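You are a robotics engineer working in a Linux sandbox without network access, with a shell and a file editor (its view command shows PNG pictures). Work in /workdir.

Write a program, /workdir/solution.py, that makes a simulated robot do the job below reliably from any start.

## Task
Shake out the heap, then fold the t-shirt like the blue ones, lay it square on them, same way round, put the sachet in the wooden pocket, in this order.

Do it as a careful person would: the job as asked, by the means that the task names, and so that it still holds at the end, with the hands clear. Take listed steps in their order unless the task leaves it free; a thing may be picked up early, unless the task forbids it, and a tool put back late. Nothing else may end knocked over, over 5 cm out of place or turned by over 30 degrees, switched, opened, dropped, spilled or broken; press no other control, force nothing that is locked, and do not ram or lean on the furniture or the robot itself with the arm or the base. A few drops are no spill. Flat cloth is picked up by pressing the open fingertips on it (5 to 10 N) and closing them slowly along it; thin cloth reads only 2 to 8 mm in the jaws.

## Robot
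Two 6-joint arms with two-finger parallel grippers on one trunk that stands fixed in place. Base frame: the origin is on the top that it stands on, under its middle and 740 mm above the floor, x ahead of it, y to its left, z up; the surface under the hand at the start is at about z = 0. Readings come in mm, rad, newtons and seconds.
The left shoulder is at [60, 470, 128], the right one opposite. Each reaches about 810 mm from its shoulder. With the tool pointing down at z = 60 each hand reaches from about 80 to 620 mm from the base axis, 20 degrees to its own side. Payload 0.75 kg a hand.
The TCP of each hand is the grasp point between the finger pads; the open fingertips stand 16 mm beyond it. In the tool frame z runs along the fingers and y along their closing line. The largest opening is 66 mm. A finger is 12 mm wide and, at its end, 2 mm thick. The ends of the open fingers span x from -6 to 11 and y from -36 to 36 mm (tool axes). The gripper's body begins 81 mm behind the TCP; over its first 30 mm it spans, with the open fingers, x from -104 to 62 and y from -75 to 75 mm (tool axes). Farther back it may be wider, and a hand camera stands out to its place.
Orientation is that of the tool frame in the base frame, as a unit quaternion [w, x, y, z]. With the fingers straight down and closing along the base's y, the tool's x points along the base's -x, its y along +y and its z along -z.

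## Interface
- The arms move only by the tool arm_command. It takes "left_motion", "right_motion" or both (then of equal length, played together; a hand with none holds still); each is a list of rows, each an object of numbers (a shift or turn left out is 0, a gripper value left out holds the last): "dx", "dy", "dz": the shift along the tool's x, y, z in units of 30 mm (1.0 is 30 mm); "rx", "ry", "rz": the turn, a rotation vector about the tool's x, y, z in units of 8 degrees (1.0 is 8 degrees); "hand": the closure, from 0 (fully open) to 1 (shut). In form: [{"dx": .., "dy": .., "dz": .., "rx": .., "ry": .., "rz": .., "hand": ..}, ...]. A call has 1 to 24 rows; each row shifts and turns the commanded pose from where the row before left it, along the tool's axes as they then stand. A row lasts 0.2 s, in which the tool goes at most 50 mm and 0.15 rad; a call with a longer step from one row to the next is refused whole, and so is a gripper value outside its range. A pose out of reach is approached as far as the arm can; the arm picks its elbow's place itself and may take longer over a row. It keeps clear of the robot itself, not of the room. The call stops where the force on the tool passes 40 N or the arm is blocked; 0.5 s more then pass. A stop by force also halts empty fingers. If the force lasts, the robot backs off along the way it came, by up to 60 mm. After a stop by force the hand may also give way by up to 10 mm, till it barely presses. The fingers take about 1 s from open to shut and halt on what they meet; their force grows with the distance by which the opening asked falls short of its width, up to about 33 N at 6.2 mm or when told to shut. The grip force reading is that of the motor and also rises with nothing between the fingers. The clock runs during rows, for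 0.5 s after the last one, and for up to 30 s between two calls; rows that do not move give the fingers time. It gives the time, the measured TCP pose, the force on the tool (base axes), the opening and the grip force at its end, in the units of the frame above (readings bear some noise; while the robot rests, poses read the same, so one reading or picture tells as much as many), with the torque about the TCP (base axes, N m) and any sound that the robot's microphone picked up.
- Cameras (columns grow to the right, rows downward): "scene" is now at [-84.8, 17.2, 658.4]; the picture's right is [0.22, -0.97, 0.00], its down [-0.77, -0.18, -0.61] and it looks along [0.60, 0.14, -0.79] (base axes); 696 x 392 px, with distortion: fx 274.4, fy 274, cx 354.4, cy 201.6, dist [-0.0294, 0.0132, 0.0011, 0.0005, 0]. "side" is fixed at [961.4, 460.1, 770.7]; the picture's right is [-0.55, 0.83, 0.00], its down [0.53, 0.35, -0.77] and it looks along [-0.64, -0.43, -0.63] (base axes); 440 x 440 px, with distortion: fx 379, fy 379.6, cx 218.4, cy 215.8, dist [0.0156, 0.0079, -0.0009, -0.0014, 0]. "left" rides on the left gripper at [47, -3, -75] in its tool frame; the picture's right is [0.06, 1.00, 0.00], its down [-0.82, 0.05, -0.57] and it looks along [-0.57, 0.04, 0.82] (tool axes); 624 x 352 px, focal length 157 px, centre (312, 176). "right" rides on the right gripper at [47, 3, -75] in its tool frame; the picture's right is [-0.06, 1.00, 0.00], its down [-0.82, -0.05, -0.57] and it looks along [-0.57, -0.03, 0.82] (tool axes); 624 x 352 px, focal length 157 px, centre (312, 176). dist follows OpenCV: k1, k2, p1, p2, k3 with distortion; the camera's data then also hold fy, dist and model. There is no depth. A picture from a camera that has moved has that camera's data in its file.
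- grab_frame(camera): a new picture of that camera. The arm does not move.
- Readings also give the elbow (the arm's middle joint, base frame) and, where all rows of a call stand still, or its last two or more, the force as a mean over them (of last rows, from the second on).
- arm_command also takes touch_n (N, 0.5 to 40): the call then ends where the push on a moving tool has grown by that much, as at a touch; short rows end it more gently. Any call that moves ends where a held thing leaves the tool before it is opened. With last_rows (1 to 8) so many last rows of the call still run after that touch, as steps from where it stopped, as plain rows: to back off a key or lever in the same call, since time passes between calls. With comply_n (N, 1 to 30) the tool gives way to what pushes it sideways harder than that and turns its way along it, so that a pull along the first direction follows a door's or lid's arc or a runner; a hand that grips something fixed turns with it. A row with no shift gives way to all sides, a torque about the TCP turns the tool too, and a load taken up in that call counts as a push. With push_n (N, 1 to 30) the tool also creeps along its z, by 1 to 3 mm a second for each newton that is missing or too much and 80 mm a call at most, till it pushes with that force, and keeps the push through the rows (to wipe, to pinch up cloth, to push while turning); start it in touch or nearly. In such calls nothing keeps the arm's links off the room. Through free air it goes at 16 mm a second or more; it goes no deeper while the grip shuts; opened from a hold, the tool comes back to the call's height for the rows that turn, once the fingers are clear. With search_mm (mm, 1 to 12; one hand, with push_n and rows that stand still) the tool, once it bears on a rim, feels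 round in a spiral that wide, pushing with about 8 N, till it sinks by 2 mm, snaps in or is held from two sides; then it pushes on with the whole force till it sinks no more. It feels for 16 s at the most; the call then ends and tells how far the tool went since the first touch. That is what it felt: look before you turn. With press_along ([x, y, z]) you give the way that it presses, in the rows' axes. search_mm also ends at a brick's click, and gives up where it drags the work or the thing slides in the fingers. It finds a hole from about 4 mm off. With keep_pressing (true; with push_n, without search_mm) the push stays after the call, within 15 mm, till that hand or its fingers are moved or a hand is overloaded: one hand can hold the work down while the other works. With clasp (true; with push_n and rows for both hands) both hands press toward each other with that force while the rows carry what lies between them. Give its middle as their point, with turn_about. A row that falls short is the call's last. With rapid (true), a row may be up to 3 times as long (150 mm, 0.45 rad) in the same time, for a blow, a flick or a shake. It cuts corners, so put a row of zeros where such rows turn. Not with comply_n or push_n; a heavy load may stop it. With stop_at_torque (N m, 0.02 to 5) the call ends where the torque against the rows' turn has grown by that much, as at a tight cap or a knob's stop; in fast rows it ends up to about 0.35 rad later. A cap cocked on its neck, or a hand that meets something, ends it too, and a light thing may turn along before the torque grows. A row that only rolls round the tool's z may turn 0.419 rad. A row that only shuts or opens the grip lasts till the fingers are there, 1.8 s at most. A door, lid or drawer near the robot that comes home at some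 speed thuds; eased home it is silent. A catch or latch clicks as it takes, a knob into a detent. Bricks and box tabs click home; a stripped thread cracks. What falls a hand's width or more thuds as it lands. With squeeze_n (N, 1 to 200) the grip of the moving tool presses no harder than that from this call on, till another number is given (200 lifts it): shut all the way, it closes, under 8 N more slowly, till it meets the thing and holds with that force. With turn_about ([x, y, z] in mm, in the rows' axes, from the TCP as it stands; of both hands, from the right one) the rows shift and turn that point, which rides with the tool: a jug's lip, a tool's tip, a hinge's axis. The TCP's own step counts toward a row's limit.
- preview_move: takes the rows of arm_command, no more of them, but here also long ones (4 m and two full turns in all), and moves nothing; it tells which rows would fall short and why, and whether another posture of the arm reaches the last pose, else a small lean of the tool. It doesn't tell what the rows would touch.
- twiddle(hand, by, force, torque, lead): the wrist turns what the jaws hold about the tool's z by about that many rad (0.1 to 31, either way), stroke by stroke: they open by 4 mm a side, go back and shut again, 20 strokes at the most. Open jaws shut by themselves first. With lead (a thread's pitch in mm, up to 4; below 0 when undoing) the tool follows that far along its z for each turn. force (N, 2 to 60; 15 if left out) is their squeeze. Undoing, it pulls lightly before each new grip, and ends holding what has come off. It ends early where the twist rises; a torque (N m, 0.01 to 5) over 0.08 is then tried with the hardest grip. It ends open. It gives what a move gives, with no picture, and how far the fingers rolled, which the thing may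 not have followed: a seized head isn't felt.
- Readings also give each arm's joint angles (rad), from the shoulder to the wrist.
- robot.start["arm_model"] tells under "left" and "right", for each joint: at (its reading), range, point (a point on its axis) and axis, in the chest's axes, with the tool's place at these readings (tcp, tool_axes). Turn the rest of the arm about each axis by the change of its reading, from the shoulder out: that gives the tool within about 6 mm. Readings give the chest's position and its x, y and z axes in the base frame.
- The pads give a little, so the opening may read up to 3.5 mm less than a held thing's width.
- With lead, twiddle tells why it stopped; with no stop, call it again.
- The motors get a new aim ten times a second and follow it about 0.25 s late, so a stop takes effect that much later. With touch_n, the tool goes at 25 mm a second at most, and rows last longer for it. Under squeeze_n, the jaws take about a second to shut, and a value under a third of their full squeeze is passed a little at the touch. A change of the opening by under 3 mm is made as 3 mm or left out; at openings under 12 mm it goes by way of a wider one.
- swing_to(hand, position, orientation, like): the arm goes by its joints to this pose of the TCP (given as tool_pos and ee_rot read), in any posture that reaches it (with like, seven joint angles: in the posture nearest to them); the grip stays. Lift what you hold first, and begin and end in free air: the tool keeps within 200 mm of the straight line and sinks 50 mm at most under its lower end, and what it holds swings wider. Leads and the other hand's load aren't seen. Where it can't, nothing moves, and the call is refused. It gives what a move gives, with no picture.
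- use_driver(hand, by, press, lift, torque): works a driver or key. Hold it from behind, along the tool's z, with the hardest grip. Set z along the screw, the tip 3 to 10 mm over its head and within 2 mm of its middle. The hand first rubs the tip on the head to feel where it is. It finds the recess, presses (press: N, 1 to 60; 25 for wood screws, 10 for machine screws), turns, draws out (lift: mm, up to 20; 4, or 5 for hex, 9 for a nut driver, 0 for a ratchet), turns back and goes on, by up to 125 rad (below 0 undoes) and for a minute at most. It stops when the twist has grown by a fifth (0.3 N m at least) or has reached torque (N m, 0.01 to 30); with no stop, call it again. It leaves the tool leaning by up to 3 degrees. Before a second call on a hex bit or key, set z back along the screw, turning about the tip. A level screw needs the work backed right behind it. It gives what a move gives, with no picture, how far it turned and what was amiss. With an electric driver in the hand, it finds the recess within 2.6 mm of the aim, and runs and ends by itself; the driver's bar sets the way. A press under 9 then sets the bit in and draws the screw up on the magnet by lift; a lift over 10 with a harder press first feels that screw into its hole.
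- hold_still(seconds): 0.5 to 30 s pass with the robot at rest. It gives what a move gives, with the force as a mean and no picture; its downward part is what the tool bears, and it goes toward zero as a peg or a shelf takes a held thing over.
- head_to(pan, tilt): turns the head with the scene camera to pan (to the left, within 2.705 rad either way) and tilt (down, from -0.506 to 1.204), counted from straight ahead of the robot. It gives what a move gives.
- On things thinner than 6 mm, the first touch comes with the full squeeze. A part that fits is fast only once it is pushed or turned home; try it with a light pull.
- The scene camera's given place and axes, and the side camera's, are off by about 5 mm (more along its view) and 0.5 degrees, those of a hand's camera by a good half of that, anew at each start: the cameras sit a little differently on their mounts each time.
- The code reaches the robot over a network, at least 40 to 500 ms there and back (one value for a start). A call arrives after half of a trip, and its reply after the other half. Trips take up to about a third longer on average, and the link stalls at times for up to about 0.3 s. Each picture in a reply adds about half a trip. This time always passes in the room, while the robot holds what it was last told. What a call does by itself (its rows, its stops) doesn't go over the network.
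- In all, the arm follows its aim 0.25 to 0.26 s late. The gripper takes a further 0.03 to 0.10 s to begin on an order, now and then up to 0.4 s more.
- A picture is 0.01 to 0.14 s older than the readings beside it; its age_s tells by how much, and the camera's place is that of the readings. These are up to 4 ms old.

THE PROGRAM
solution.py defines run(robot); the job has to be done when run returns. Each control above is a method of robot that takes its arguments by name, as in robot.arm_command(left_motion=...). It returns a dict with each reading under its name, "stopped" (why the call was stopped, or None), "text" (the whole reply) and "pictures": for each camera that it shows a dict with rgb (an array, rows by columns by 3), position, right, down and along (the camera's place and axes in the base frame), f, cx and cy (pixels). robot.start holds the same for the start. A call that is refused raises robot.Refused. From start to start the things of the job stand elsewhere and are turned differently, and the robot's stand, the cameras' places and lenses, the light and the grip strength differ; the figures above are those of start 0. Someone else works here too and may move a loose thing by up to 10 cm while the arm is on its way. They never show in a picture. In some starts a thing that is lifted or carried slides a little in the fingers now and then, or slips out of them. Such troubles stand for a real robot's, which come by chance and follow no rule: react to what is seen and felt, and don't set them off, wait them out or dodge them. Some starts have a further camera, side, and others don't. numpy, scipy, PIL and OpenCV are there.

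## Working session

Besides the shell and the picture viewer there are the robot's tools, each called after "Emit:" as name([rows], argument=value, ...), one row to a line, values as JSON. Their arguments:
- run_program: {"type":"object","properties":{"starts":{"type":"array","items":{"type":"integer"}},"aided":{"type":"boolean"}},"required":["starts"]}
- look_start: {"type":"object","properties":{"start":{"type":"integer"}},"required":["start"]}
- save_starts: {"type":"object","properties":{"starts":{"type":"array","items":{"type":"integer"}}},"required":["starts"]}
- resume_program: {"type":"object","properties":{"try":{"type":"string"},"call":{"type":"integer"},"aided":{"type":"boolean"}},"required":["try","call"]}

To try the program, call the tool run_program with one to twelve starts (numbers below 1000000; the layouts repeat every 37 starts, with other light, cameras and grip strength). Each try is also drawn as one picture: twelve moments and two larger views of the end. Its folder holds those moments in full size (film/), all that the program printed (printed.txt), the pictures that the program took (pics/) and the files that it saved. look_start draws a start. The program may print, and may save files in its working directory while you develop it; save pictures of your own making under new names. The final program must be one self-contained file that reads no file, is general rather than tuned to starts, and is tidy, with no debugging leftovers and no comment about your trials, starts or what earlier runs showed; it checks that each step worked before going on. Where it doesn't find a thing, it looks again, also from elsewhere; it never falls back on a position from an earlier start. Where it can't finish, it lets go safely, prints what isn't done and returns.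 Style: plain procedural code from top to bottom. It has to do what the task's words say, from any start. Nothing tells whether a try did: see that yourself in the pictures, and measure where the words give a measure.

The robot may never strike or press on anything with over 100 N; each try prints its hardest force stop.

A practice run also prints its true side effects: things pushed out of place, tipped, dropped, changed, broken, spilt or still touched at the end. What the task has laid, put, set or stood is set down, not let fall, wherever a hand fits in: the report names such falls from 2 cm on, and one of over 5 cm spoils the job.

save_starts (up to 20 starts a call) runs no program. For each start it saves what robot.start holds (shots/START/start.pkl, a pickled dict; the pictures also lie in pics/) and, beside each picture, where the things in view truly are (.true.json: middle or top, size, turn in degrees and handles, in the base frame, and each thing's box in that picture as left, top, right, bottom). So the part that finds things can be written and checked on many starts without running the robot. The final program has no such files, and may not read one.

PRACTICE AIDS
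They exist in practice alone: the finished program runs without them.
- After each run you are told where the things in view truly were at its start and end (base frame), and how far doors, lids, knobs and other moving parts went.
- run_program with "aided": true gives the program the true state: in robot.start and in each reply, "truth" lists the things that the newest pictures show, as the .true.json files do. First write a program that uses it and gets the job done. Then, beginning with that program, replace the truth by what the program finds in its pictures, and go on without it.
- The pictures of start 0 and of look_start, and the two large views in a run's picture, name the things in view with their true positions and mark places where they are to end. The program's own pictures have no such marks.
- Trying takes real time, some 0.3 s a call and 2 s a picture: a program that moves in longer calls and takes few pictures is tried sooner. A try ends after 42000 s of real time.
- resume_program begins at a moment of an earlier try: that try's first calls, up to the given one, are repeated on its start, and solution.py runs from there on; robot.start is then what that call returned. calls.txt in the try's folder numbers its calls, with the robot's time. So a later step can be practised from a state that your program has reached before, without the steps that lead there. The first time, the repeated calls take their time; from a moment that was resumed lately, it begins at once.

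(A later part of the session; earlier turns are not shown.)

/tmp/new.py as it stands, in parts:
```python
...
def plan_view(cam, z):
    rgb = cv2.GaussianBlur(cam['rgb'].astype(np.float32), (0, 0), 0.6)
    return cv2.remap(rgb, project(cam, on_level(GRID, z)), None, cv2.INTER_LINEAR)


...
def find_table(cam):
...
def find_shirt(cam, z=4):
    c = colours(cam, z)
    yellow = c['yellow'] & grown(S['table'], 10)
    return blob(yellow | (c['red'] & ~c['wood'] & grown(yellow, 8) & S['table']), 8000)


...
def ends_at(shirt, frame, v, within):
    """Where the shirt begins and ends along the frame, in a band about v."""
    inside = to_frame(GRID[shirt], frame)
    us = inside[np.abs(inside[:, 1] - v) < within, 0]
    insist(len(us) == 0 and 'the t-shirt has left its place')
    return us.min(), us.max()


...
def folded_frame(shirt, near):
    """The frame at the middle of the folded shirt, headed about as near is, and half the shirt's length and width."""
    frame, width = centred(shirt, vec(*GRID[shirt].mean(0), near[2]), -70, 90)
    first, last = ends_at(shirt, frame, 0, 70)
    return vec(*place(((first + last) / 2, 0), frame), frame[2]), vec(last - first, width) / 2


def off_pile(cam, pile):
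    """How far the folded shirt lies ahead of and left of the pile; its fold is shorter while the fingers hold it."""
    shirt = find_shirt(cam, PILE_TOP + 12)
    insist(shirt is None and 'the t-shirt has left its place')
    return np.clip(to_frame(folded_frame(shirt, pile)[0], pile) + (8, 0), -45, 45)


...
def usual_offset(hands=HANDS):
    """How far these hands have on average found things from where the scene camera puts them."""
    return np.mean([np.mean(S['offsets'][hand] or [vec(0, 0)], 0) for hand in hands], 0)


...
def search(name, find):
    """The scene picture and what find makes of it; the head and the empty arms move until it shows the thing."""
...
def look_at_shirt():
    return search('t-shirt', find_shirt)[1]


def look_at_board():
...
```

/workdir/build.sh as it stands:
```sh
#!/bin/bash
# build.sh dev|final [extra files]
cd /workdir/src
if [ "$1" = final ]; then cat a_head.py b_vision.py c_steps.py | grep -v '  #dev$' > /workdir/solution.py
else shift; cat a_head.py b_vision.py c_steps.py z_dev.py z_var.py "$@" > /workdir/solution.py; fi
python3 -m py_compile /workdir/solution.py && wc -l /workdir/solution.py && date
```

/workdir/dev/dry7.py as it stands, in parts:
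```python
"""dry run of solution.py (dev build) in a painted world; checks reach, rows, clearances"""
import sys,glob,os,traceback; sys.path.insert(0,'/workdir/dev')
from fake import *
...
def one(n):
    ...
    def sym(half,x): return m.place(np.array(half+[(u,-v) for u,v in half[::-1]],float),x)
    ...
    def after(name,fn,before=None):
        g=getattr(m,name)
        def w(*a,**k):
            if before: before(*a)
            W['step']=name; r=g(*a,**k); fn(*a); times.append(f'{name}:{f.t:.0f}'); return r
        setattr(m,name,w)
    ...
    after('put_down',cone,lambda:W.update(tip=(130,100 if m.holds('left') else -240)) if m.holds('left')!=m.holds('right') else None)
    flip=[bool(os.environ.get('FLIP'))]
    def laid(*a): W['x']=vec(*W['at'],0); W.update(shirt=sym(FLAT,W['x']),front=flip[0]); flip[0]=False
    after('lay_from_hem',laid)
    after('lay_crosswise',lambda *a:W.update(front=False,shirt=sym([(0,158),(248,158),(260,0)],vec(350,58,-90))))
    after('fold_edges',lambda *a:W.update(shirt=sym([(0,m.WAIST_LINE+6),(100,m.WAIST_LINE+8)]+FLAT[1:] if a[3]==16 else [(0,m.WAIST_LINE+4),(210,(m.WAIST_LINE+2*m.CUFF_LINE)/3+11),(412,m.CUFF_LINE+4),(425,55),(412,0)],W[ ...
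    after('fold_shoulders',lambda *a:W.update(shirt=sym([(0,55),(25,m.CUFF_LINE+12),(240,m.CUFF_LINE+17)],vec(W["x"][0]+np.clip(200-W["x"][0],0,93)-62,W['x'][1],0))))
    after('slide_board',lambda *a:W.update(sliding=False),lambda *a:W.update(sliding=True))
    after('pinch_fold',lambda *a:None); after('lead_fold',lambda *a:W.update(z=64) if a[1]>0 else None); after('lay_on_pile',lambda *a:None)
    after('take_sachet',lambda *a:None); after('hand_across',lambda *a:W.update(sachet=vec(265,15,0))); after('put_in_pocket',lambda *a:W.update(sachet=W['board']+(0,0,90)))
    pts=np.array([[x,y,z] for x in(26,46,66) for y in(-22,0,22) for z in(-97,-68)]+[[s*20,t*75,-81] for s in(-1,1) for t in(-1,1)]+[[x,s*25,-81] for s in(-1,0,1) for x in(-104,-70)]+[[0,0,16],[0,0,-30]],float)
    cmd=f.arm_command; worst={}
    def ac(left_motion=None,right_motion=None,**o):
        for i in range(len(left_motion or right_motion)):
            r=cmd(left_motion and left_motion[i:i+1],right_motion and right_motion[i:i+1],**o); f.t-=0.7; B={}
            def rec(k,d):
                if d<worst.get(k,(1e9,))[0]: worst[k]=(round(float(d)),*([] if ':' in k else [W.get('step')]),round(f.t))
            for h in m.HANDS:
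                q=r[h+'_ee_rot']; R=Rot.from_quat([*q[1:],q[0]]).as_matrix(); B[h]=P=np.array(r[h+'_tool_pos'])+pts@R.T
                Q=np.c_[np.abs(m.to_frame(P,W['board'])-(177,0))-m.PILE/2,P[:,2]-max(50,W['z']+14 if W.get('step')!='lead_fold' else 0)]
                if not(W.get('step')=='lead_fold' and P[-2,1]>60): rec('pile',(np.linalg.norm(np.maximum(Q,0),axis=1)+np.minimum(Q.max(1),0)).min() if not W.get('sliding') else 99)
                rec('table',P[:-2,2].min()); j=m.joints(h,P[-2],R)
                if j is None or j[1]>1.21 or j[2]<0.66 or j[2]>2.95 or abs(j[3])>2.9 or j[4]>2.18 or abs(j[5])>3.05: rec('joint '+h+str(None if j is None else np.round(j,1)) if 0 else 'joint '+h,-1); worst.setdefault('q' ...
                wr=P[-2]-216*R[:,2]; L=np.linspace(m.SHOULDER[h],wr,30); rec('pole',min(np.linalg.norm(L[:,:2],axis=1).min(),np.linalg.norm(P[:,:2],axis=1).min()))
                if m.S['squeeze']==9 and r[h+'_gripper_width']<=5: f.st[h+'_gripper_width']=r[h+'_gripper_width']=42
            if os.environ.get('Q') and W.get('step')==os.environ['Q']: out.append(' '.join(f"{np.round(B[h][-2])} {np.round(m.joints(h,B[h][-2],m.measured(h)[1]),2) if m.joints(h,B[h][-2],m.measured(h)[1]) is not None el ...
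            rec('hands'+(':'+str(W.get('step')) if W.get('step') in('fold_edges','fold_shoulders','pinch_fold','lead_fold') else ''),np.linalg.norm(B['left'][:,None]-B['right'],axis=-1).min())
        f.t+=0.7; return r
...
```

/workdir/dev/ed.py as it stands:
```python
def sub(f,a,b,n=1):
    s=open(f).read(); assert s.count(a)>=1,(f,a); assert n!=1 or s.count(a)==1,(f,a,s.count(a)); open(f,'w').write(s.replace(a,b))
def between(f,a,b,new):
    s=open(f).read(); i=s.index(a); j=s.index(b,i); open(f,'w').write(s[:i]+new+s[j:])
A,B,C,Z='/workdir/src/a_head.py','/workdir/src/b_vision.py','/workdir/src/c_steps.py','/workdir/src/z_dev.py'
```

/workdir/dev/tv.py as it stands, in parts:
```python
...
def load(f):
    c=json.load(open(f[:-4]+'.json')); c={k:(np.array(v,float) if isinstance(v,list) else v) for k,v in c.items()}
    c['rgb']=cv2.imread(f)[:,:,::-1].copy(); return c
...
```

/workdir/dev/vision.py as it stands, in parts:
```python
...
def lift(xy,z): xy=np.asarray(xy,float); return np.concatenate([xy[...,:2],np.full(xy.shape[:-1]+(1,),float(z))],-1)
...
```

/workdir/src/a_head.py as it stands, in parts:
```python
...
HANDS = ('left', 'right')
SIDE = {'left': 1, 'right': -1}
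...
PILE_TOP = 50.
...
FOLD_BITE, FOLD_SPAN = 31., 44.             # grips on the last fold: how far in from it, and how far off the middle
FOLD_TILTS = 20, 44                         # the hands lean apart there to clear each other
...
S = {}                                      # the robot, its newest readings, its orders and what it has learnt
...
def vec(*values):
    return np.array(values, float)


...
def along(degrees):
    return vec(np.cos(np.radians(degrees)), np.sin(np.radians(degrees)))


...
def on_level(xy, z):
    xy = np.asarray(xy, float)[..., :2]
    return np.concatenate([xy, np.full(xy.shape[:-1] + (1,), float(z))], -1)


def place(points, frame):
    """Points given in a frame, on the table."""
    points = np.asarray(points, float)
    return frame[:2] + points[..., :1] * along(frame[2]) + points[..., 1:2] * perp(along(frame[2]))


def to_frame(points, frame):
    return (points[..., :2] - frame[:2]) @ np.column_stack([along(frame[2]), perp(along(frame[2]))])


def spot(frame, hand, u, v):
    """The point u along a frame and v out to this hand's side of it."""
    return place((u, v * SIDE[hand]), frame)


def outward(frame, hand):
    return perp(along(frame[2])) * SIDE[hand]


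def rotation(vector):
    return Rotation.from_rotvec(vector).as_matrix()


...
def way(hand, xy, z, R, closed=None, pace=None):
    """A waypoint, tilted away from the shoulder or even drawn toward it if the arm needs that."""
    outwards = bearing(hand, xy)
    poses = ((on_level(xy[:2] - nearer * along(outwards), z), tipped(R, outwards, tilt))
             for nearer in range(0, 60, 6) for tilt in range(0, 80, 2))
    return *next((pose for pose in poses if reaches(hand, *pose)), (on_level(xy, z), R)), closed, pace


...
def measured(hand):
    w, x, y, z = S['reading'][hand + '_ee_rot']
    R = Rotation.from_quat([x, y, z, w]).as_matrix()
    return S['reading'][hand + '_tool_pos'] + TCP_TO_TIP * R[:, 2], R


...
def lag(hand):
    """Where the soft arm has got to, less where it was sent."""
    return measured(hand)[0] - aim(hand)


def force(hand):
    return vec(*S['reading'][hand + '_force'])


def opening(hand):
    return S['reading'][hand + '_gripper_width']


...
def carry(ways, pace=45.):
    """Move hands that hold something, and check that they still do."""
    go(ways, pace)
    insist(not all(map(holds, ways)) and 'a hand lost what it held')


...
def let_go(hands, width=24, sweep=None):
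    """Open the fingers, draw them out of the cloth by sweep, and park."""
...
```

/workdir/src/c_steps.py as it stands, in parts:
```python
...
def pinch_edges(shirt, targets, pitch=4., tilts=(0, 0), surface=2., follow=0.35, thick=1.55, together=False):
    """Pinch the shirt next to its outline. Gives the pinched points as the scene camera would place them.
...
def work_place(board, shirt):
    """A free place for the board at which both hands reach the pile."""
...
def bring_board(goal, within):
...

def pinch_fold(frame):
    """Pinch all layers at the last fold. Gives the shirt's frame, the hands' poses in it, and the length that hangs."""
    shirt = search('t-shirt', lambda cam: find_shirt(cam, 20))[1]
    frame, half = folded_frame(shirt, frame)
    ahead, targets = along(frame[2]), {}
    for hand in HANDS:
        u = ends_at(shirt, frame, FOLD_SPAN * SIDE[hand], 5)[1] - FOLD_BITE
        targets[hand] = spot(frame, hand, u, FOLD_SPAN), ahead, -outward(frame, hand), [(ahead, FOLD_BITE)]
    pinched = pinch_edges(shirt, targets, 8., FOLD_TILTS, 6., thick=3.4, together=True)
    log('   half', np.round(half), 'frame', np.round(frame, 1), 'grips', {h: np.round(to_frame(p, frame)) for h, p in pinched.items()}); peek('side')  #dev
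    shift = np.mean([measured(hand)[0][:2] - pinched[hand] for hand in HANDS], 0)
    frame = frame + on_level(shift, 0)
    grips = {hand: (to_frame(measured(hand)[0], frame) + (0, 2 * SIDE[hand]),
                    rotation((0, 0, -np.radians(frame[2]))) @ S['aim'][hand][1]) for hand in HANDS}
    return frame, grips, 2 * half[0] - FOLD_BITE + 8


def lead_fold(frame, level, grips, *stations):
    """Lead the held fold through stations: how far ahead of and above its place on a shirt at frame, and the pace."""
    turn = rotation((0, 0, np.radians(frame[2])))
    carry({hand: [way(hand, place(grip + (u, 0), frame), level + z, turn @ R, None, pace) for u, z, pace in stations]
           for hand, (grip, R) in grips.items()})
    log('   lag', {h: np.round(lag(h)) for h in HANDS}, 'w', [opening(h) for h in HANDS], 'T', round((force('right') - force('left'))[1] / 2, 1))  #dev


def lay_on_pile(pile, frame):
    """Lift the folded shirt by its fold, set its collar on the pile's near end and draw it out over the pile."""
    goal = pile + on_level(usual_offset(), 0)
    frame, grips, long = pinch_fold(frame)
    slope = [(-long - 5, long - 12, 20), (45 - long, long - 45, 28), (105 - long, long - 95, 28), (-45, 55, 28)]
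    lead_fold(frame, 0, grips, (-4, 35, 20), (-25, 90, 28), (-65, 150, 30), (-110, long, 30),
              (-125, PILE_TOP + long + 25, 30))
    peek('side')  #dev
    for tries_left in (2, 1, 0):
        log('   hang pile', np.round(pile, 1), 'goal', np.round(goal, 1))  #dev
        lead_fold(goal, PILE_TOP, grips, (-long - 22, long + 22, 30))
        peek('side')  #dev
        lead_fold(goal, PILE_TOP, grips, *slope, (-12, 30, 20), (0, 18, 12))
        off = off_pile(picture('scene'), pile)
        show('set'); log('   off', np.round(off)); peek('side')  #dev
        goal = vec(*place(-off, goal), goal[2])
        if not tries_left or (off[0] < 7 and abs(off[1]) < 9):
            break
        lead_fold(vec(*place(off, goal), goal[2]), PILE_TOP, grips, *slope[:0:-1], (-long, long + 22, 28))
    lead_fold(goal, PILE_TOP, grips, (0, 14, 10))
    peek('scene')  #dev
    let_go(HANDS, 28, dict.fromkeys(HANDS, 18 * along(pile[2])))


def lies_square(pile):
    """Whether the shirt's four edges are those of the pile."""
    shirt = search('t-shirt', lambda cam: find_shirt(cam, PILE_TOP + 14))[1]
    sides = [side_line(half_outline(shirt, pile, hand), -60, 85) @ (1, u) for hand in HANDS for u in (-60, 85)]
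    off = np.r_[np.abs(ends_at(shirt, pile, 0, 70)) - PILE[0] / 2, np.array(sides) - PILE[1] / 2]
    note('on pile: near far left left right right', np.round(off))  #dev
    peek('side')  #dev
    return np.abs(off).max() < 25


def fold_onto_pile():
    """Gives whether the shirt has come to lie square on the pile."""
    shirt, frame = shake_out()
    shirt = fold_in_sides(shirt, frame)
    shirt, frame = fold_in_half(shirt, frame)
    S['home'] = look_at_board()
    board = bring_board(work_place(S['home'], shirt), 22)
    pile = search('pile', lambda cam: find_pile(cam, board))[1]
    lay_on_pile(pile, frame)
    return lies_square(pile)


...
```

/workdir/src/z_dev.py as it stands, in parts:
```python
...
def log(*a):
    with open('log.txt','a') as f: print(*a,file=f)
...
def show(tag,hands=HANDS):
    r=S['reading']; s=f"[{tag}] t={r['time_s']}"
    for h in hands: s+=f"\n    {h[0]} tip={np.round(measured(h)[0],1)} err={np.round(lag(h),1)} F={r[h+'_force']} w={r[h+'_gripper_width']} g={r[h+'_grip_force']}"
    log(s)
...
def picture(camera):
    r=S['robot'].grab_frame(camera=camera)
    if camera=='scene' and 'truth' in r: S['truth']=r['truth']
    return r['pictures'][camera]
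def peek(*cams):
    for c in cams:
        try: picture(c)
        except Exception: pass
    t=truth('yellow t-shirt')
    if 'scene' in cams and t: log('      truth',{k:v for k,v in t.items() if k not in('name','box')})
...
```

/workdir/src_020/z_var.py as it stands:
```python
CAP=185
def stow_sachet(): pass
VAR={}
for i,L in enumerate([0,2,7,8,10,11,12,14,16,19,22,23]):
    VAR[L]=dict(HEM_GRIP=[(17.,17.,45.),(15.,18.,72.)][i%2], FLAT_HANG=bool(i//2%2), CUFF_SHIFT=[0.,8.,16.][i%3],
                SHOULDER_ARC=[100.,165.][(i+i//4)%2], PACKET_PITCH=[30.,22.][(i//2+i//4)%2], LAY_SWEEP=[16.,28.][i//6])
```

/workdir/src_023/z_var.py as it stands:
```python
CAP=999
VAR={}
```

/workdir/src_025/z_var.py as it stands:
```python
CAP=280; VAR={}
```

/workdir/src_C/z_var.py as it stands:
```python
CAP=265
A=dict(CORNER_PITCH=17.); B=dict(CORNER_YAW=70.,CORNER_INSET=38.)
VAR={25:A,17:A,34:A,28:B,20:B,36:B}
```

```bash
cd /workdir; ls shots/30/pics; python3 - <<'E'
import sys,pickle,json; sys.path.insert(0,'.')
import numpy as np, cv2, solution as m
ims=[]
for n in (30,5,26):
    s=pickle.load(open(f'shots/{n}/start.pkl','rb')); c=s['pictures']['scene']
    t=m.find_table(c)
    im=m.plan_view(c,0).clip(0,255).astype(np.uint8)
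    cv2.drawContours(im,cv2.findContours(t.astype(np.uint8),cv2.RETR_EXTERNAL,cv2.CHAIN_APPROX_NONE)[0],-1,(255,0,0),1)
    for x in range(0,801,100): im[::6,(x+100)//2]=(0,0,255)
    for y in range(-600,601,100): im[(y+700)//2,::6]=(0,0,255)
    ims.append(im.transpose(1,0,2)[::-1,::-1,::-1])
    print(n,[(t['name'],t.get('centre'),t.get('yaw')) for t in json.load(open(f'shots/{n}/pics/000_scene.true.json'))['things']])
s=pickle.load(open('shots/30/start.pkl','rb'))
top=np.hstack(ims[:2]); b=np.zeros((440,1400,3),np.uint8); b[:392,:696]=s['pictures']['scene']['rgb'][:,:,::-1]
if 'side' in s['pictures']: b[:,700:1140]=s['pictures']['side']['rgb'][:,:,::-1]
cv2.imwrite('view/m.png',np.vstack([top,b]))
E
```

```text
000_left.json
000_left.png
000_left.true.json
000_right.json
000_right.png
000_right.true.json
000_scene.json
000_scene.png
000_scene.true.json
000_side.json
000_side.png
000_side.true.json
30 [('yellow t-shirt', [369.0, 153.0, 32.0], None), ('sachet', [60.0, -237.0, 11.0], -68.0), ('wooden pocket', None, 34.0), ('folded blue t-shirt', [652.0, 284.0, 39.0], 35.0), ('linen board', [627.0, 325.0, 13.0], 34.0), ('folded blue t-shirt', [660.0, 291.0, 18.0], 33.0)]
5 [('yellow t-shirt', [465.0, 34.0, 32.0], None), ('sachet', [524.0, -381.0, 11.0], -3.0), ('wooden pocket', None, 102.0), ('linen board', [521.0, 327.0, 13.0], 102.0), ('folded blue t-shirt', [569.0, 334.0, 39.0], 102.0), ('folded blue t-shirt', [565.0, 333.0, 18.0], 101.0)]
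26 [('yellow t-shirt', [380.0, -37.0, 32.0], None), ('sachet', [478.0, -470.0, 11.0], 25.0), ('wooden pocket', None, 78.0), ('folded blue t-shirt', [515.0, 268.0, 39.0], 78.0), ('linen board', [469.0, 281.0, 13.0], 78.0), ('folded blue t-shirt', [516.0, 277.0, 18.0], 77.0)]
```

View /workdir/view/m.png

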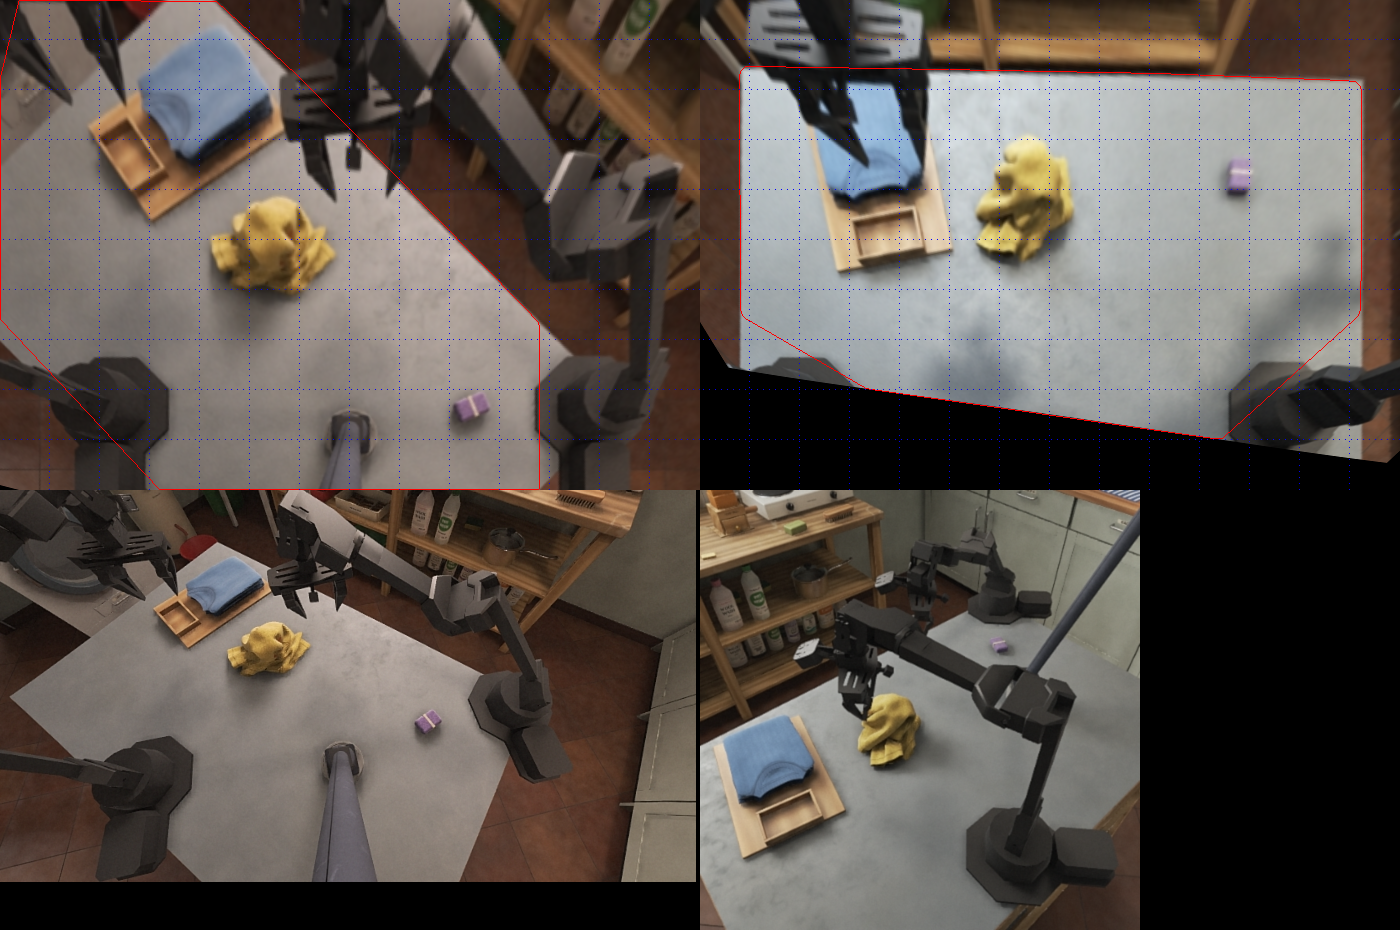

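View /workdir/runs/025_start104/film.png

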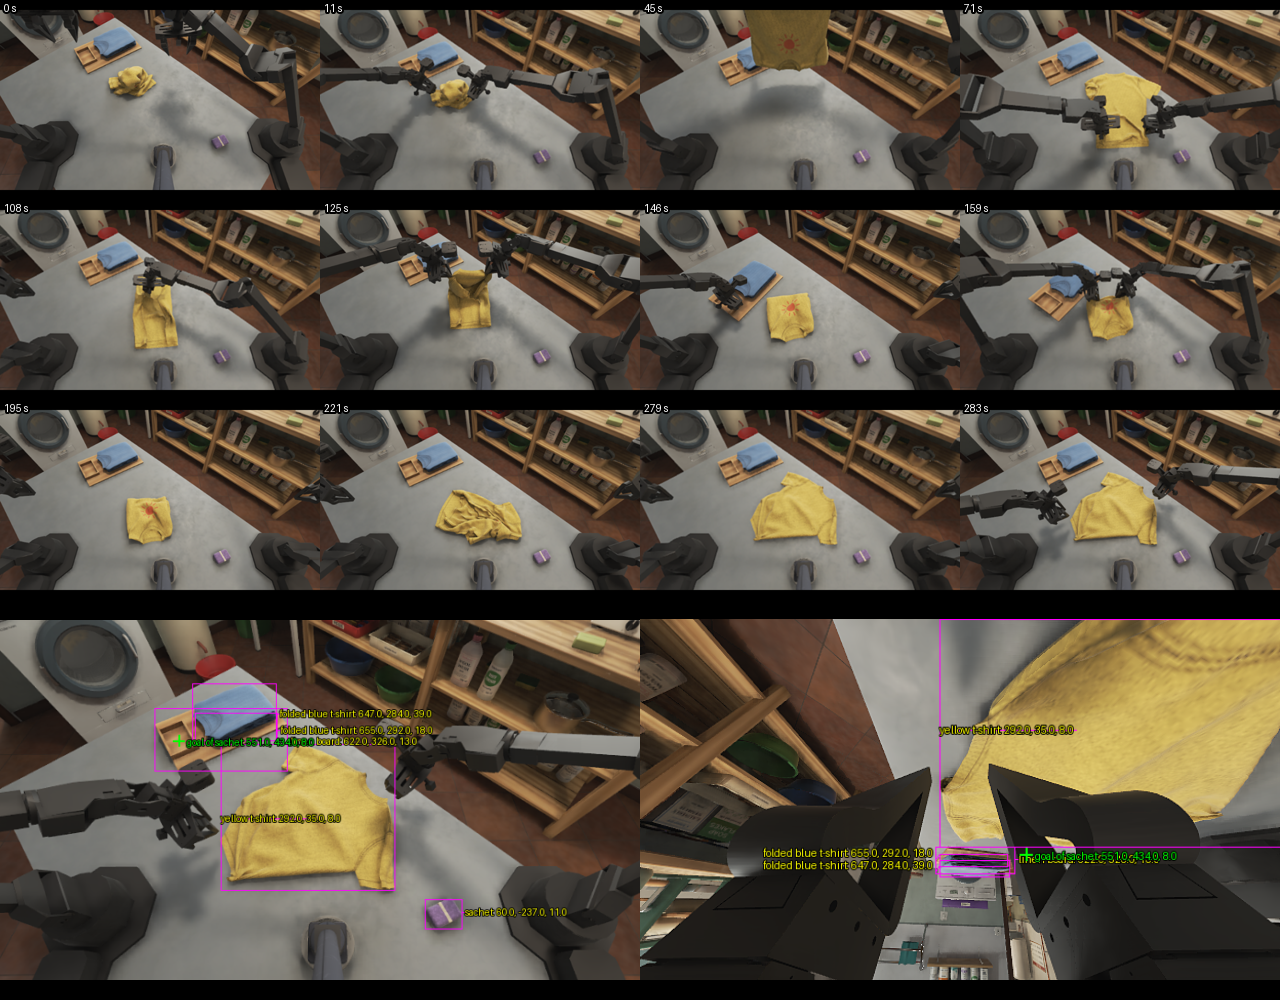

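```bash
cd /workdir; cat > /tmp/e.py <<'E'
import sys; sys.path.insert(0,'/workdir/dev')
from ed import *
between(C,"def pinch_fold(frame):","def lies_square",'''def lead_fold(frame, level, grips, *stations):
    """Lead the held fold through stations: how far ahead of and above its place on a shirt at frame, and the pace."""
    turn = rotation((0, 0, np.radians(frame[2])))
    carry({hand: [way(hand, place(grip + (u, 0), frame), level + z, turn @ R, None, pace) for u, z, pace in stations]
           for hand, (grip, R) in grips.items()})
    log('   lag', {h: np.round(lag(h)) for h in HANDS}, 'w', [opening(h) for h in HANDS], 'T', round((force('right') - force('left'))[1] / 2, 1))  #dev


def lift_by_fold(frame):
    """Pinch all layers at the last fold and lift. Gives the hands' poses in the shirt's frame, and the way down.

    The way down leads from where the shirt hangs over its collar's place to where it lies drawn out.
    """
    shirt = search('t-shirt', lambda cam: find_shirt(cam, 20))[1]
    frame, half = folded_frame(shirt, frame)
    ahead, targets = along(frame[2]), {}
    for hand in HANDS:
        u = ends_at(shirt, frame, FOLD_SPAN * SIDE[hand], 5)[1] - FOLD_BITE
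        targets[hand] = spot(frame, hand, u, FOLD_SPAN), ahead, -outward(frame, hand), [(ahead, FOLD_BITE)]
    pinched = pinch_edges(shirt, targets, 8., FOLD_TILTS, 6., thick=3.4, together=True)
    log('   half', np.round(half), 'frame', np.round(frame, 1), 'grips', {h: np.round(to_frame(p, frame)) for h, p in pinched.items()}); peek('side')  #dev
    shift = np.mean([measured(hand)[0][:2] - pinched[hand] for hand in HANDS], 0)
    frame = frame + on_level(shift, 0)
    grips = {hand: (to_frame(measured(hand)[0], frame) + (0, 2 * SIDE[hand]),
                    rotation((0, 0, -np.radians(frame[2]))) @ S['aim'][hand][1]) for hand in HANDS}
    long = 2 * half[0] - FOLD_BITE + 8
    lead_fold(frame, 0, grips, (-4, 35, 20), (-25, 90, 28), (-65, 150, 30), (-110, long, 30),
              (-125, PILE_TOP + long + 25, 30))
    peek('side')  #dev
    return grips, [(-long - 22, long + 22, 30), (-long - 5, long - 12, 20), (45 - long, long - 45, 28),
                   (105 - long, long - 95, 28), (-45, 55, 28), (-12, 30, 20), (0, 18, 12)]


def make_room(frame):
    """Move the folded shirt to the right, out of the board's way. Gives its new frame."""
    goal = vec(290, -70, 0)
    grips, down = lift_by_fold(frame)
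    lead_fold(goal, 0, grips, *down, (0, 14, 10))
    let_go(HANDS, 28, dict.fromkeys(HANDS, vec(18, 0)))
    return goal


def lay_on_pile(pile, frame):
    """Lift the folded shirt by its fold, set its collar on the pile's near end and draw it out over the pile."""
    goal = pile + on_level(usual_offset(), 0)
    grips, down = lift_by_fold(frame)
    for tries_left in (2, 1, 0):
        log('   hang pile', np.round(pile, 1), 'goal', np.round(goal, 1))  #dev
        lead_fold(goal, PILE_TOP, grips, down[0])
        peek('side')  #dev
        lead_fold(goal, PILE_TOP, grips, *down[1:])
        off = off_pile(picture('scene'), pile)
        show('set'); log('   off', np.round(off)); peek('side')  #dev
        laid, goal = goal, vec(*place(-off, goal), goal[2])
        if not tries_left or (off[0] < 7 and abs(off[1]) < 9):
            break
        lead_fold(laid, PILE_TOP, grips, *down[4:1:-1], np.add(down[0], (22, 0, 0)))
    lead_fold(goal, PILE_TOP, grips, (0, 14, 10))
    peek('scene')  #dev
    let_go(HANDS, 28, dict.fromkeys(HANDS, 18 * along(pile[2])))


''')
sub(C,'''    S['home'] = look_at_board()
    board = bring_board(work_place(S['home'], shirt), 22)
''','''    if frame[1] > 10:
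        frame, shirt = make_room(frame), look_at_shirt()
    S['home'] = look_at_board()
    board = bring_board(work_place(S['home'], shirt), 22)
''')
D='/workdir/dev/dry7.py'
sub(D,"after('pinch_fold',lambda *a:None);","after('lift_by_fold',lambda *a:None); after('make_room',lambda *a:W.update(shirt=sym([(0,55),(25,90),(240,87)],vec(170,-70,0))));")
sub(D,"'pinch_fold','lead_fold')","'lift_by_fold','lead_fold')")
E
python3 /tmp/e.py; ./build.sh dev; K=reach,STOP,MISHAP,Trace,MISSED,work python3 dev/dry7.py 30 28 26 5 12 34
```

```text
1573 /workdir/solution.py
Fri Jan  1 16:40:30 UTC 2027
== 30 t=236 ['put_in_pocket:236'] {'pile': (6, 'lift_by_fold', 148), 'table': (17, 'lift_by_fold', 117), 'pole': (30, 'fold_shoulders', 108), 'hands': (113, 'spread_heap', 12), 'hands:fold_edges': (39, 82), 'hands:fold_shoulders': (15, 99), 'hands:lift_by_fold': (22, 112), 'hands:lead_fold': (31, 118)}
       work place (np.float64(28.686026250531302), array([280., 290., -35.]))
== 28 t=227 ['put_in_pocket:226'] {'pile': (9, 'lift_by_fold', 142), 'table': (19, 'lift_by_fold', 144), 'pole': (42, 'fold_shoulders', 121), 'hands': (84, 'spread_heap', 24), 'hands:fold_edges': (67, 74), 'hands:fold_shoulders': (18, 112), 'hands:lift_by_fold': (22, 139), 'hands:lead_fold': (32, 145)}
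       work place (np.float64(16.222122652629828), array([120., 210.,  -5.]))
== 26 t=211 ['put_in_pocket:210'] {'pile': (6, 'lift_by_fold', 129), 'table': (16, 'fold_shoulders', 100), 'pole': (40, 'fold_shoulders', 108), 'hands': (99, 'spread_heap', 11), 'hands:fold_edges': (67, 60), 'hands:fold_shoulders': (33, 98), 'hands:lift_by_fold': (22, 124), 'hands:lead_fold': (34, 130)}
       work place (np.float64(7.895879250132086), array([210., 180., -10.]))
== 5 t=211 ['put_in_pocket:211'] {'pile': (5, 'lift_by_fold', 130), 'table': (19, 'lift_by_fold', 130), 'pole': (41, 'fold_shoulders', 108), 'hands': (86, 'spread_heap', 12), 'hands:fold_edges': (75, 60), 'hands:fold_shoulders': (21, 99), 'hands:lift_by_fold': (21, 125), 'hands:lead_fold': (32, 136)}
       work place (np.float64(16.308858695192725), array([170., 210., -10.]))
== 12 t=207 ['put_in_pocket:207'] {'pile': (6, 'lift_by_fold', 127), 'table': (19, 'lift_by_fold', 128), 'pole': (40, 'fold_shoulders', 108), 'hands': (84, 'spread_heap', 11), 'hands:fold_edges': (66, 60), 'hands:fold_shoulders': (23, 98), 'hands:lift_by_fold': (22, 123), 'hands:lead_fold': (30, 132)}
       work place (np.float64(8.167337736972748), array([170., 210., -10.]))
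== 34 t=210 ['put_in_pocket:210'] {'pile': (4, 'spread_heap', 8), 'table': (16, 'fold_shoulders', 101), 'pole': (38, 'fold_shoulders', 109), 'hands': (92, 'spread_heap', 12), 'hands:fold_edges': (67, 61), 'hands:fold_shoulders': (38, 99), 'hands:lift_by_fold': (22, 124), 'hands:lead_fold': (32, 130)}
       work place (np.float64(6.628546995488528), array([170., 210., -10.]))
```

```bash
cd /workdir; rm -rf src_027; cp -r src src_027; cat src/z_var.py
```

```text
CAP=320
VAR={3:dict(WAIST_LINE=80.,CUFF_LINE=66.),4:dict(WAIST_LINE=80.,CUFF_LINE=66.),5:dict(WAIST_LINE=88.,CUFF_LINE=66.),6:dict(WAIST_LINE=88.,CUFF_LINE=66.),
     7:dict(DROP=(2,'right')),8:dict(DROP=(1,'left')),9:dict(DROP=(2,'left')),10:dict(FLIP=1)}
```

Emit:
run_program(starts=[112,113,114,115,116,117,118,119,120,121,139,141], aided=true)

```text
start 112: the program ran to its end; ended at 322 s after 177 calls; force stops 1, the hardest at 40 N; side effects: tee is still touched; picture: runs/027_start112/film.png
truly, at the start (base frame, mm): yellow t-shirt middle [370.0, 87.0, 32.0], its own corners (two of the hem, then the upper outer ends) [[449.0, 83.0, 1.0], [376.0, 83.0, 1.0], [332.0, 191.0, 1.0], [416.0, 5.0, 1.0]], the middle of its top edge [289.0, 119.0, 5.0], 21% lying open; sachet middle [429.0, -423.0, 11.0], turned 106.0 degrees; wooden pocket top [261.0, 388.0, 8.0], turned 86.0 degrees; folded blue t-shirt middle [438.0, 372.0, 39.0], turned 86.0 degrees; linen board middle [390.0, 378.0, 13.0], turned 86.0 degrees; folded blue t-shirt middle [437.0, 380.0, 18.0], turned 85.0 degrees
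truly, at the end (base frame, mm): yellow t-shirt middle [390.0, -48.0, 300.0], its own corners (two of the hem, then the upper outer ends) [[354.0, 57.0, 277.0], [371.0, 63.0, 76.0], [398.0, 123.0, 420.0], [376.0, -239.0, 451.0]], the middle of its top edge [416.0, -69.0, 281.0], 22% lying open; sachet middle [429.0, -423.0, 11.0], turned 106.0 degrees; wooden pocket top [260.0, 388.0, 8.0], turned 86.0 degrees

start 113: the program ran to its end; ended at 226 s after 146 calls; force stops 0; side effects: none; picture: runs/027_start113/film.png
truly, at the start (base frame, mm): yellow t-shirt middle [276.0, 66.0, 32.0], its own corners (two of the hem, then the upper outer ends) [[354.0, 81.0, 1.0], [283.0, 64.0, 1.0], [215.0, 158.0, 1.0], [340.0, -3.0, 1.0]], the middle of its top edge [190.0, 79.0, 5.0], 21% lying open; sachet middle [402.0, -389.0, 11.0], turned -117.0 degrees; wooden pocket top [234.0, 398.0, 8.0], turned 83.0 degrees; folded blue t-shirt middle [410.0, 374.0, 39.0], turned 84.0 degrees; linen board middle [362.0, 382.0, 13.0], turned 83.0 degrees; folded blue t-shirt middle [409.0, 384.0, 18.0], turned 83.0 degrees
truly, at the end (base frame, mm): yellow t-shirt middle [421.0, 354.0, 63.0], its own corners (two of the hem, then the upper outer ends) [[323.0, 346.0, 54.0], [351.0, 404.0, 58.0], [378.0, 336.0, 73.0], [453.0, 301.0, 67.0]], the middle of its top edge [301.0, 375.0, 51.0], 29% lying open; sachet middle [236.0, 386.0, 19.0], turned 84.0 degrees; wooden pocket top [236.0, 392.0, 8.0], turned 81.0 degrees; linen board middle [363.0, 371.0, 13.0], turned 81.0 degrees; folded blue t-shirt middle [410.0, 360.0, 39.0], turned 81.0 degrees; folded blue t-shirt middle [410.0, 372.0, 18.0], turned 80.0 degrees

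start 114: the program ran to its end; ended at 258 s after 150 calls; force stops 0; side effects: none; picture: runs/027_start114/film.png
truly, at the start (base frame, mm): yellow t-shirt middle [445.0, -11.0, 32.0], its own corners (two of the hem, then the upper outer ends) [[524.0, -4.0, 1.0], [452.0, -15.0, 1.0], [393.0, 86.0, 1.0], [503.0, -86.0, 1.0]], the middle of its top edge [361.0, 9.0, 5.0], 20% lying open; sachet middle [458.0, -435.0, 11.0], turned 1.0 degrees; wooden pocket top [272.0, 281.0, 8.0], turned 101.0 degrees; folded blue t-shirt middle [446.0, 313.0, 39.0], turned 102.0 degrees; linen board middle [398.0, 306.0, 13.0], turned 101.0 degrees; folded blue t-shirt middle [442.0, 312.0, 18.0], turned 101.0 degrees
truly, at the end (base frame, mm): yellow t-shirt middle [458.0, 309.0, 62.0], its own corners (two of the hem, then the upper outer ends) [[379.0, 276.0, 55.0], [393.0, 352.0, 70.0], [406.0, 301.0, 55.0], [500.0, 219.0, 58.0]], the middle of its top edge [331.0, 302.0, 52.0], 31% lying open; sachet middle [276.0, 278.0, 19.0], turned -81.0 degrees; wooden pocket top [272.0, 283.0, 8.0], turned 98.0 degrees; linen board middle [399.0, 302.0, 13.0], turned 98.0 degrees; folded blue t-shirt middle [448.0, 307.0, 39.0], turned 99.0 degrees; folded blue t-shirt middle [443.0, 305.0, 18.0], turned 98.0 degrees

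start 115: the program ran to its end; ended at 322 s after 163 calls; force stops 0; side effects: tee is still touched; picture: runs/027_start115/film.png
truly, at the start (base frame, mm): yellow t-shirt middle [271.0, 15.0, 32.0], its own corners (two of the hem, then the upper outer ends) [[341.0, 52.0, 1.0], [279.0, 15.0, 1.0], [185.0, 85.0, 1.0], [353.0, -32.0, 1.0]], the middle of its top edge [185.0, 1.0, 5.0], 20% lying open; sachet middle [401.0, -437.0, 11.0], turned -6.0 degrees; wooden pocket top [261.0, 345.0, 8.0], turned 86.0 degrees; folded blue t-shirt middle [438.0, 329.0, 39.0], turned 86.0 degrees; linen board middle [390.0, 335.0, 13.0], turned 86.0 degrees; folded blue t-shirt middle [436.0, 337.0, 18.0], turned 85.0 degrees
truly, at the end (base frame, mm): yellow t-shirt middle [231.0, -35.0, 8.0], its own corners (two of the hem, then the upper outer ends) [[167.0, -259.0, 17.0], [366.0, -189.0, 11.0], [334.0, 145.0, 7.0], [375.0, -39.0, 13.0]], the middle of its top edge [188.0, 147.0, 18.0], 53% lying open; sachet middle [401.0, -437.0, 11.0], turned -6.0 degrees; wooden pocket top [257.0, 348.0, 8.0], turned 84.0 degrees; linen board middle [386.0, 335.0, 13.0], turned 84.0 degrees; folded blue t-shirt middle [434.0, 328.0, 39.0], turned 85.0 degrees; folded blue t-shirt middle [433.0, 337.0, 18.0], turned 84.0 degrees

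start 116: the program ran to its end; ended at 324 s after 150 calls; force stops 0; side effects: none; picture: runs/027_start116/film.png
truly, at the start (base frame, mm): yellow t-shirt middle [465.0, 34.0, 32.0], its own corners (two of the hem, then the upper outer ends) [[540.0, 60.0, 1.0], [472.0, 33.0, 1.0], [390.0, 116.0, 1.0], [538.0, -25.0, 1.0]], the middle of its top edge [378.0, 33.0, 5.0], 20% lying open; sachet middle [524.0, -381.0, 11.0], turned -3.0 degrees; wooden pocket top [394.0, 301.0, 8.0], turned 102.0 degrees; linen board middle [521.0, 327.0, 13.0], turned 102.0 degrees; folded blue t-shirt middle [569.0, 335.0, 39.0], turned 102.0 degrees; folded blue t-shirt middle [565.0, 333.0, 18.0], turned 101.0 degrees
truly, at the end (base frame, mm): yellow t-shirt middle [267.0, -40.0, 5.0], its own corners (two of the hem, then the upper outer ends) [[172.0, -285.0, 32.0], [360.0, -53.0, 14.0], [188.0, 207.0, 16.0], [453.0, -183.0, 6.0]], the middle of its top edge [396.0, 72.0, 2.0], 69% lying open; sachet middle [524.0, -381.0, 11.0], turned -3.0 degrees; wooden pocket top [394.0, 301.0, 8.0], turned 102.0 degrees; linen board middle [521.0, 327.0, 13.0], turned 102.0 degrees

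start 117: the program ran to its end; ended at 241 s after 154 calls; force stops 0; side effects: none; picture: runs/027_start117/film.png
truly, at the start (base frame, mm): yellow t-shirt middle [288.0, 29.0, 32.0], its own corners (two of the hem, then the upper outer ends) [[363.0, 55.0, 1.0], [295.0, 28.0, 1.0], [213.0, 111.0, 1.0], [361.0, -30.0, 1.0]], the middle of its top edge [201.0, 28.0, 5.0], 20% lying open; sachet middle [334.0, -414.0, 11.0], turned -19.0 degrees; wooden pocket top [212.0, 323.0, 8.0], turned 94.0 degrees; folded blue t-shirt middle [389.0, 333.0, 39.0], turned 95.0 degrees; linen board middle [340.0, 332.0, 13.0], turned 94.0 degrees; folded blue t-shirt middle [384.0, 335.0, 18.0], turned 93.0 degrees
truly, at the end (base frame, mm): yellow t-shirt middle [396.0, 334.0, 63.0], its own corners (two of the hem, then the upper outer ends) [[322.0, 271.0, 60.0], [331.0, 384.0, 57.0], [345.0, 298.0, 65.0], [419.0, 296.0, 58.0]], the middle of its top edge [275.0, 350.0, 51.0], 29% lying open; sachet middle [212.0, 297.0, 19.0], turned -86.0 degrees; wooden pocket top [211.0, 321.0, 8.0], turned 94.0 degrees; folded blue t-shirt middle [388.0, 331.0, 39.0], turned 94.0 degrees; folded blue t-shirt middle [383.0, 332.0, 18.0], turned 93.0 degrees; linen board middle [339.0, 330.0, 13.0], turned 94.0 degrees

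start 118: the program ran to its end; ended at 275 s after 176 calls; force stops 0; side effects: linen board was pushed out of place; picture: runs/027_start118/film.png
truly, at the start (base frame, mm): yellow t-shirt middle [367.0, 73.0, 32.0], its own corners (two of the hem, then the upper outer ends) [[445.0, 89.0, 1.0], [374.0, 71.0, 1.0], [305.0, 164.0, 1.0], [432.0, 5.0, 1.0]], the middle of its top edge [281.0, 85.0, 5.0], 20% lying open; sachet middle [453.0, -377.0, 11.0], turned 9.0 degrees; wooden pocket top [320.0, 319.0, 8.0], turned 102.0 degrees; linen board middle [446.0, 345.0, 13.0], turned 102.0 degrees; folded blue t-shirt middle [494.0, 353.0, 39.0], turned 102.0 degrees; folded blue t-shirt middle [490.0, 351.0, 18.0], turned 101.0 degrees
truly, at the end (base frame, mm): yellow t-shirt middle [305.0, 202.0, 64.0], its own corners (two of the hem, then the upper outer ends) [[226.0, 193.0, 59.0], [248.0, 235.0, 58.0], [306.0, 248.0, 78.0], [299.0, 153.0, 60.0]], the middle of its top edge [176.0, 209.0, 52.0], 31% lying open; sachet middle [453.0, -377.0, 11.0], turned 9.0 degrees; wooden pocket top [114.0, 218.0, 8.0], turned 85.0 degrees; folded blue t-shirt middle [291.0, 201.0, 39.0], turned 86.0 degrees; linen board middle [243.0, 208.0, 13.0], turned 85.0 degrees; folded blue t-shirt middle [290.0, 209.0, 18.0], turned 85.0 degrees
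Not done: the t-shirt is on the pile, but its edges are not square with it.

start 119: the program ran to its end; ended at 234 s after 149 calls; force stops 0; side effects: linen board was pushed out of place; picture: runs/027_start119/film.png
truly, at the start (base frame, mm): yellow t-shirt middle [404.0, 128.0, 32.0], its own corners (two of the hem, then the upper outer ends) [[483.0, 128.0, 1.0], [410.0, 124.0, 1.0], [360.0, 229.0, 1.0], [454.0, 48.0, 1.0]], the middle of its top edge [321.0, 155.0, 5.0], 20% lying open; sachet middle [525.0, -379.0, 11.0], turned -160.0 degrees; wooden pocket top [347.0, 401.0, 8.0], turned 97.0 degrees; linen board middle [475.0, 417.0, 13.0], turned 97.0 degrees; folded blue t-shirt middle [524.0, 420.0, 39.0], turned 98.0 degrees; folded blue t-shirt middle [519.0, 420.0, 18.0], turned 96.0 degrees
truly, at the end (base frame, mm): yellow t-shirt middle [314.0, 196.0, 64.0], its own corners (two of the hem, then the upper outer ends) [[223.0, 157.0, 58.0], [252.0, 242.0, 71.0], [269.0, 201.0, 63.0], [341.0, 158.0, 64.0]], the middle of its top edge [192.0, 197.0, 51.0], 29% lying open; sachet middle [525.0, -379.0, 11.0], turned -160.0 degrees; wooden pocket top [122.0, 217.0, 8.0], turned 85.0 degrees; folded blue t-shirt middle [299.0, 200.0, 39.0], turned 86.0 degrees; linen board middle [251.0, 207.0, 13.0], turned 85.0 degrees; folded blue t-shirt middle [297.0, 208.0, 18.0], turned 84.0 degrees

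start 120: the program ran to its end; ended at 322 s after 162 calls; force stops 0; side effects: none; picture: runs/027_start120/film.png
truly, at the start (base frame, mm): yellow t-shirt middle [424.0, 155.0, 32.0], its own corners (two of the hem, then the upper outer ends) [[500.0, 178.0, 1.0], [432.0, 153.0, 1.0], [353.0, 240.0, 1.0], [495.0, 93.0, 1.0]], the middle of its top edge [337.0, 158.0, 5.0], 21% lying open; sachet middle [429.0, -315.0, 11.0], turned 131.0 degrees; wooden pocket top [253.0, 461.0, 8.0], turned 90.0 degrees; folded blue t-shirt middle [430.0, 458.0, 39.0], turned 90.0 degrees; linen board middle [382.0, 461.0, 13.0], turned 90.0 degrees; folded blue t-shirt middle [428.0, 463.0, 18.0], turned 89.0 degrees
truly, at the end (base frame, mm): yellow t-shirt middle [360.0, -88.0, 11.0], its own corners (two of the hem, then the upper outer ends) [[198.0, 43.0, 2.0], [503.0, 33.0, 17.0], [539.0, -190.0, 18.0], [193.0, -194.0, 3.0]], the middle of its top edge [362.0, -181.0, 11.0], 58% lying open; sachet middle [429.0, -315.0, 11.0], turned 131.0 degrees; wooden pocket top [253.0, 461.0, 8.0], turned 90.0 degrees; linen board middle [382.0, 461.0, 13.0], turned 90.0 degrees; folded blue t-shirt middle [430.0, 458.0, 39.0], turned 90.0 degrees; folded blue t-shirt middle [428.0, 463.0, 18.0], turned 89.0 degrees

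start 121: the program ran to its end; ended at 321 s after 174 calls; force stops 0; side effects: none; picture: runs/027_start121/film.png
truly, at the start (base frame, mm): yellow t-shirt middle [489.0, 73.0, 32.0], its own corners (two of the hem, then the upper outer ends) [[566.0, 91.0, 1.0], [496.0, 71.0, 1.0], [423.0, 162.0, 1.0], [556.0, 7.0, 1.0]], the middle of its top edge [402.0, 81.0, 5.0], 20% lying open; sachet middle [498.0, -373.0, 11.0], turned -15.0 degrees; wooden pocket top [318.0, 344.0, 8.0], turned 100.0 degrees; linen board middle [445.0, 367.0, 13.0], turned 100.0 degrees; folded blue t-shirt middle [493.0, 373.0, 39.0], turned 101.0 degrees; folded blue t-shirt middle [489.0, 371.0, 18.0], turned 100.0 degrees
truly, at the end (base frame, mm): yellow t-shirt middle [331.0, -62.0, 8.0], its own corners (two of the hem, then the upper outer ends) [[123.0, -88.0, 7.0], [116.0, -26.0, 18.0], [389.0, -88.0, 12.0], [427.0, 6.0, 24.0]], the middle of its top edge [535.0, -67.0, 2.0], 51% lying open; sachet middle [498.0, -373.0, 11.0], turned -15.0 degrees; wooden pocket top [318.0, 344.0, 8.0], turned 100.0 degrees; linen board middle [445.0, 367.0, 13.0], turned 100.0 degrees; folded blue t-shirt middle [493.0, 373.0, 39.0], turned 101.0 degrees; folded blue t-shirt middle [489.0, 371.0, 18.0], turned 100.0 degrees

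start 139: the program ran to its end; ended at 324 s after 226 calls; force stops 0; side effects: lavender is still touched; picture: runs/027_start139/film.png
truly, at the start (base frame, mm): yellow t-shirt middle [531.0, 142.0, 32.0], its own corners (two of the hem, then the upper outer ends) [[607.0, 167.0, 1.0], [539.0, 141.0, 1.0], [458.0, 225.0, 1.0], [604.0, 82.0, 1.0]], the middle of its top edge [445.0, 143.0, 5.0], 21% lying open; sachet middle [498.0, -326.0, 11.0], turned 111.0 degrees; wooden pocket top [359.0, 443.0, 8.0], turned 82.0 degrees; folded blue t-shirt middle [534.0, 415.0, 39.0], turned 83.0 degrees; linen board middle [487.0, 424.0, 13.0], turned 82.0 degrees; folded blue t-shirt middle [534.0, 426.0, 18.0], turned 81.0 degrees
truly, at the end (base frame, mm): yellow t-shirt middle [542.0, 416.0, 61.0], its own corners (two of the hem, then the upper outer ends) [[466.0, 329.0, 58.0], [485.0, 463.0, 64.0], [507.0, 439.0, 65.0], [489.0, 375.0, 75.0]], the middle of its top edge [421.0, 464.0, 49.0], 35% lying open; sachet middle [318.0, 279.0, 41.0], turned 84.0 degrees; wooden pocket top [360.0, 448.0, 8.0], turned 81.0 degrees; linen board middle [488.0, 428.0, 13.0], turned 81.0 degrees; folded blue t-shirt middle [535.0, 418.0, 39.0], turned 82.0 degrees; folded blue t-shirt middle [535.0, 430.0, 18.0], turned 81.0 degrees; goods board middle [415.0, 280.0, -366.0], turned 90.0 degrees
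Not done: the t-shirt is on the pile, but its edges are not square with it.

start 141: the program ran to its end; ended at 279 s after 157 calls; force stops 0; side effects: none; picture: runs/027_start141/film.png
truly, at the start (base frame, mm): yellow t-shirt middle [369.0, 153.0, 32.0], its own corners (two of the hem, then the upper outer ends) [[436.0, 110.0, 1.0], [372.0, 146.0, 1.0], [387.0, 262.0, 1.0], [368.0, 59.0, 1.0]], the middle of its top edge [315.0, 221.0, 5.0], 20% lying open; sachet middle [60.0, -237.0, 11.0], turned -68.0 degrees; wooden pocket top [555.0, 432.0, 8.0], turned 34.0 degrees; linen board middle [627.0, 325.0, 13.0], turned 34.0 degrees; folded blue t-shirt middle [652.0, 284.0, 39.0], turned 35.0 degrees; folded blue t-shirt middle [660.0, 291.0, 18.0], turned 33.0 degrees
truly, at the end (base frame, mm): yellow t-shirt middle [642.0, 273.0, 61.0], its own corners (two of the hem, then the upper outer ends) [[574.0, 340.0, 62.0], [644.0, 366.0, 62.0], [615.0, 309.0, 66.0], [612.0, 319.0, 55.0]], the middle of its top edge [584.0, 368.0, 51.0], 30% lying open; sachet middle [544.0, 433.0, 19.0], turned 31.0 degrees; wooden pocket top [545.0, 429.0, 8.0], turned 32.0 degrees
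Not done: the t-shirt is on the pile, but its edges are not square with it.
```

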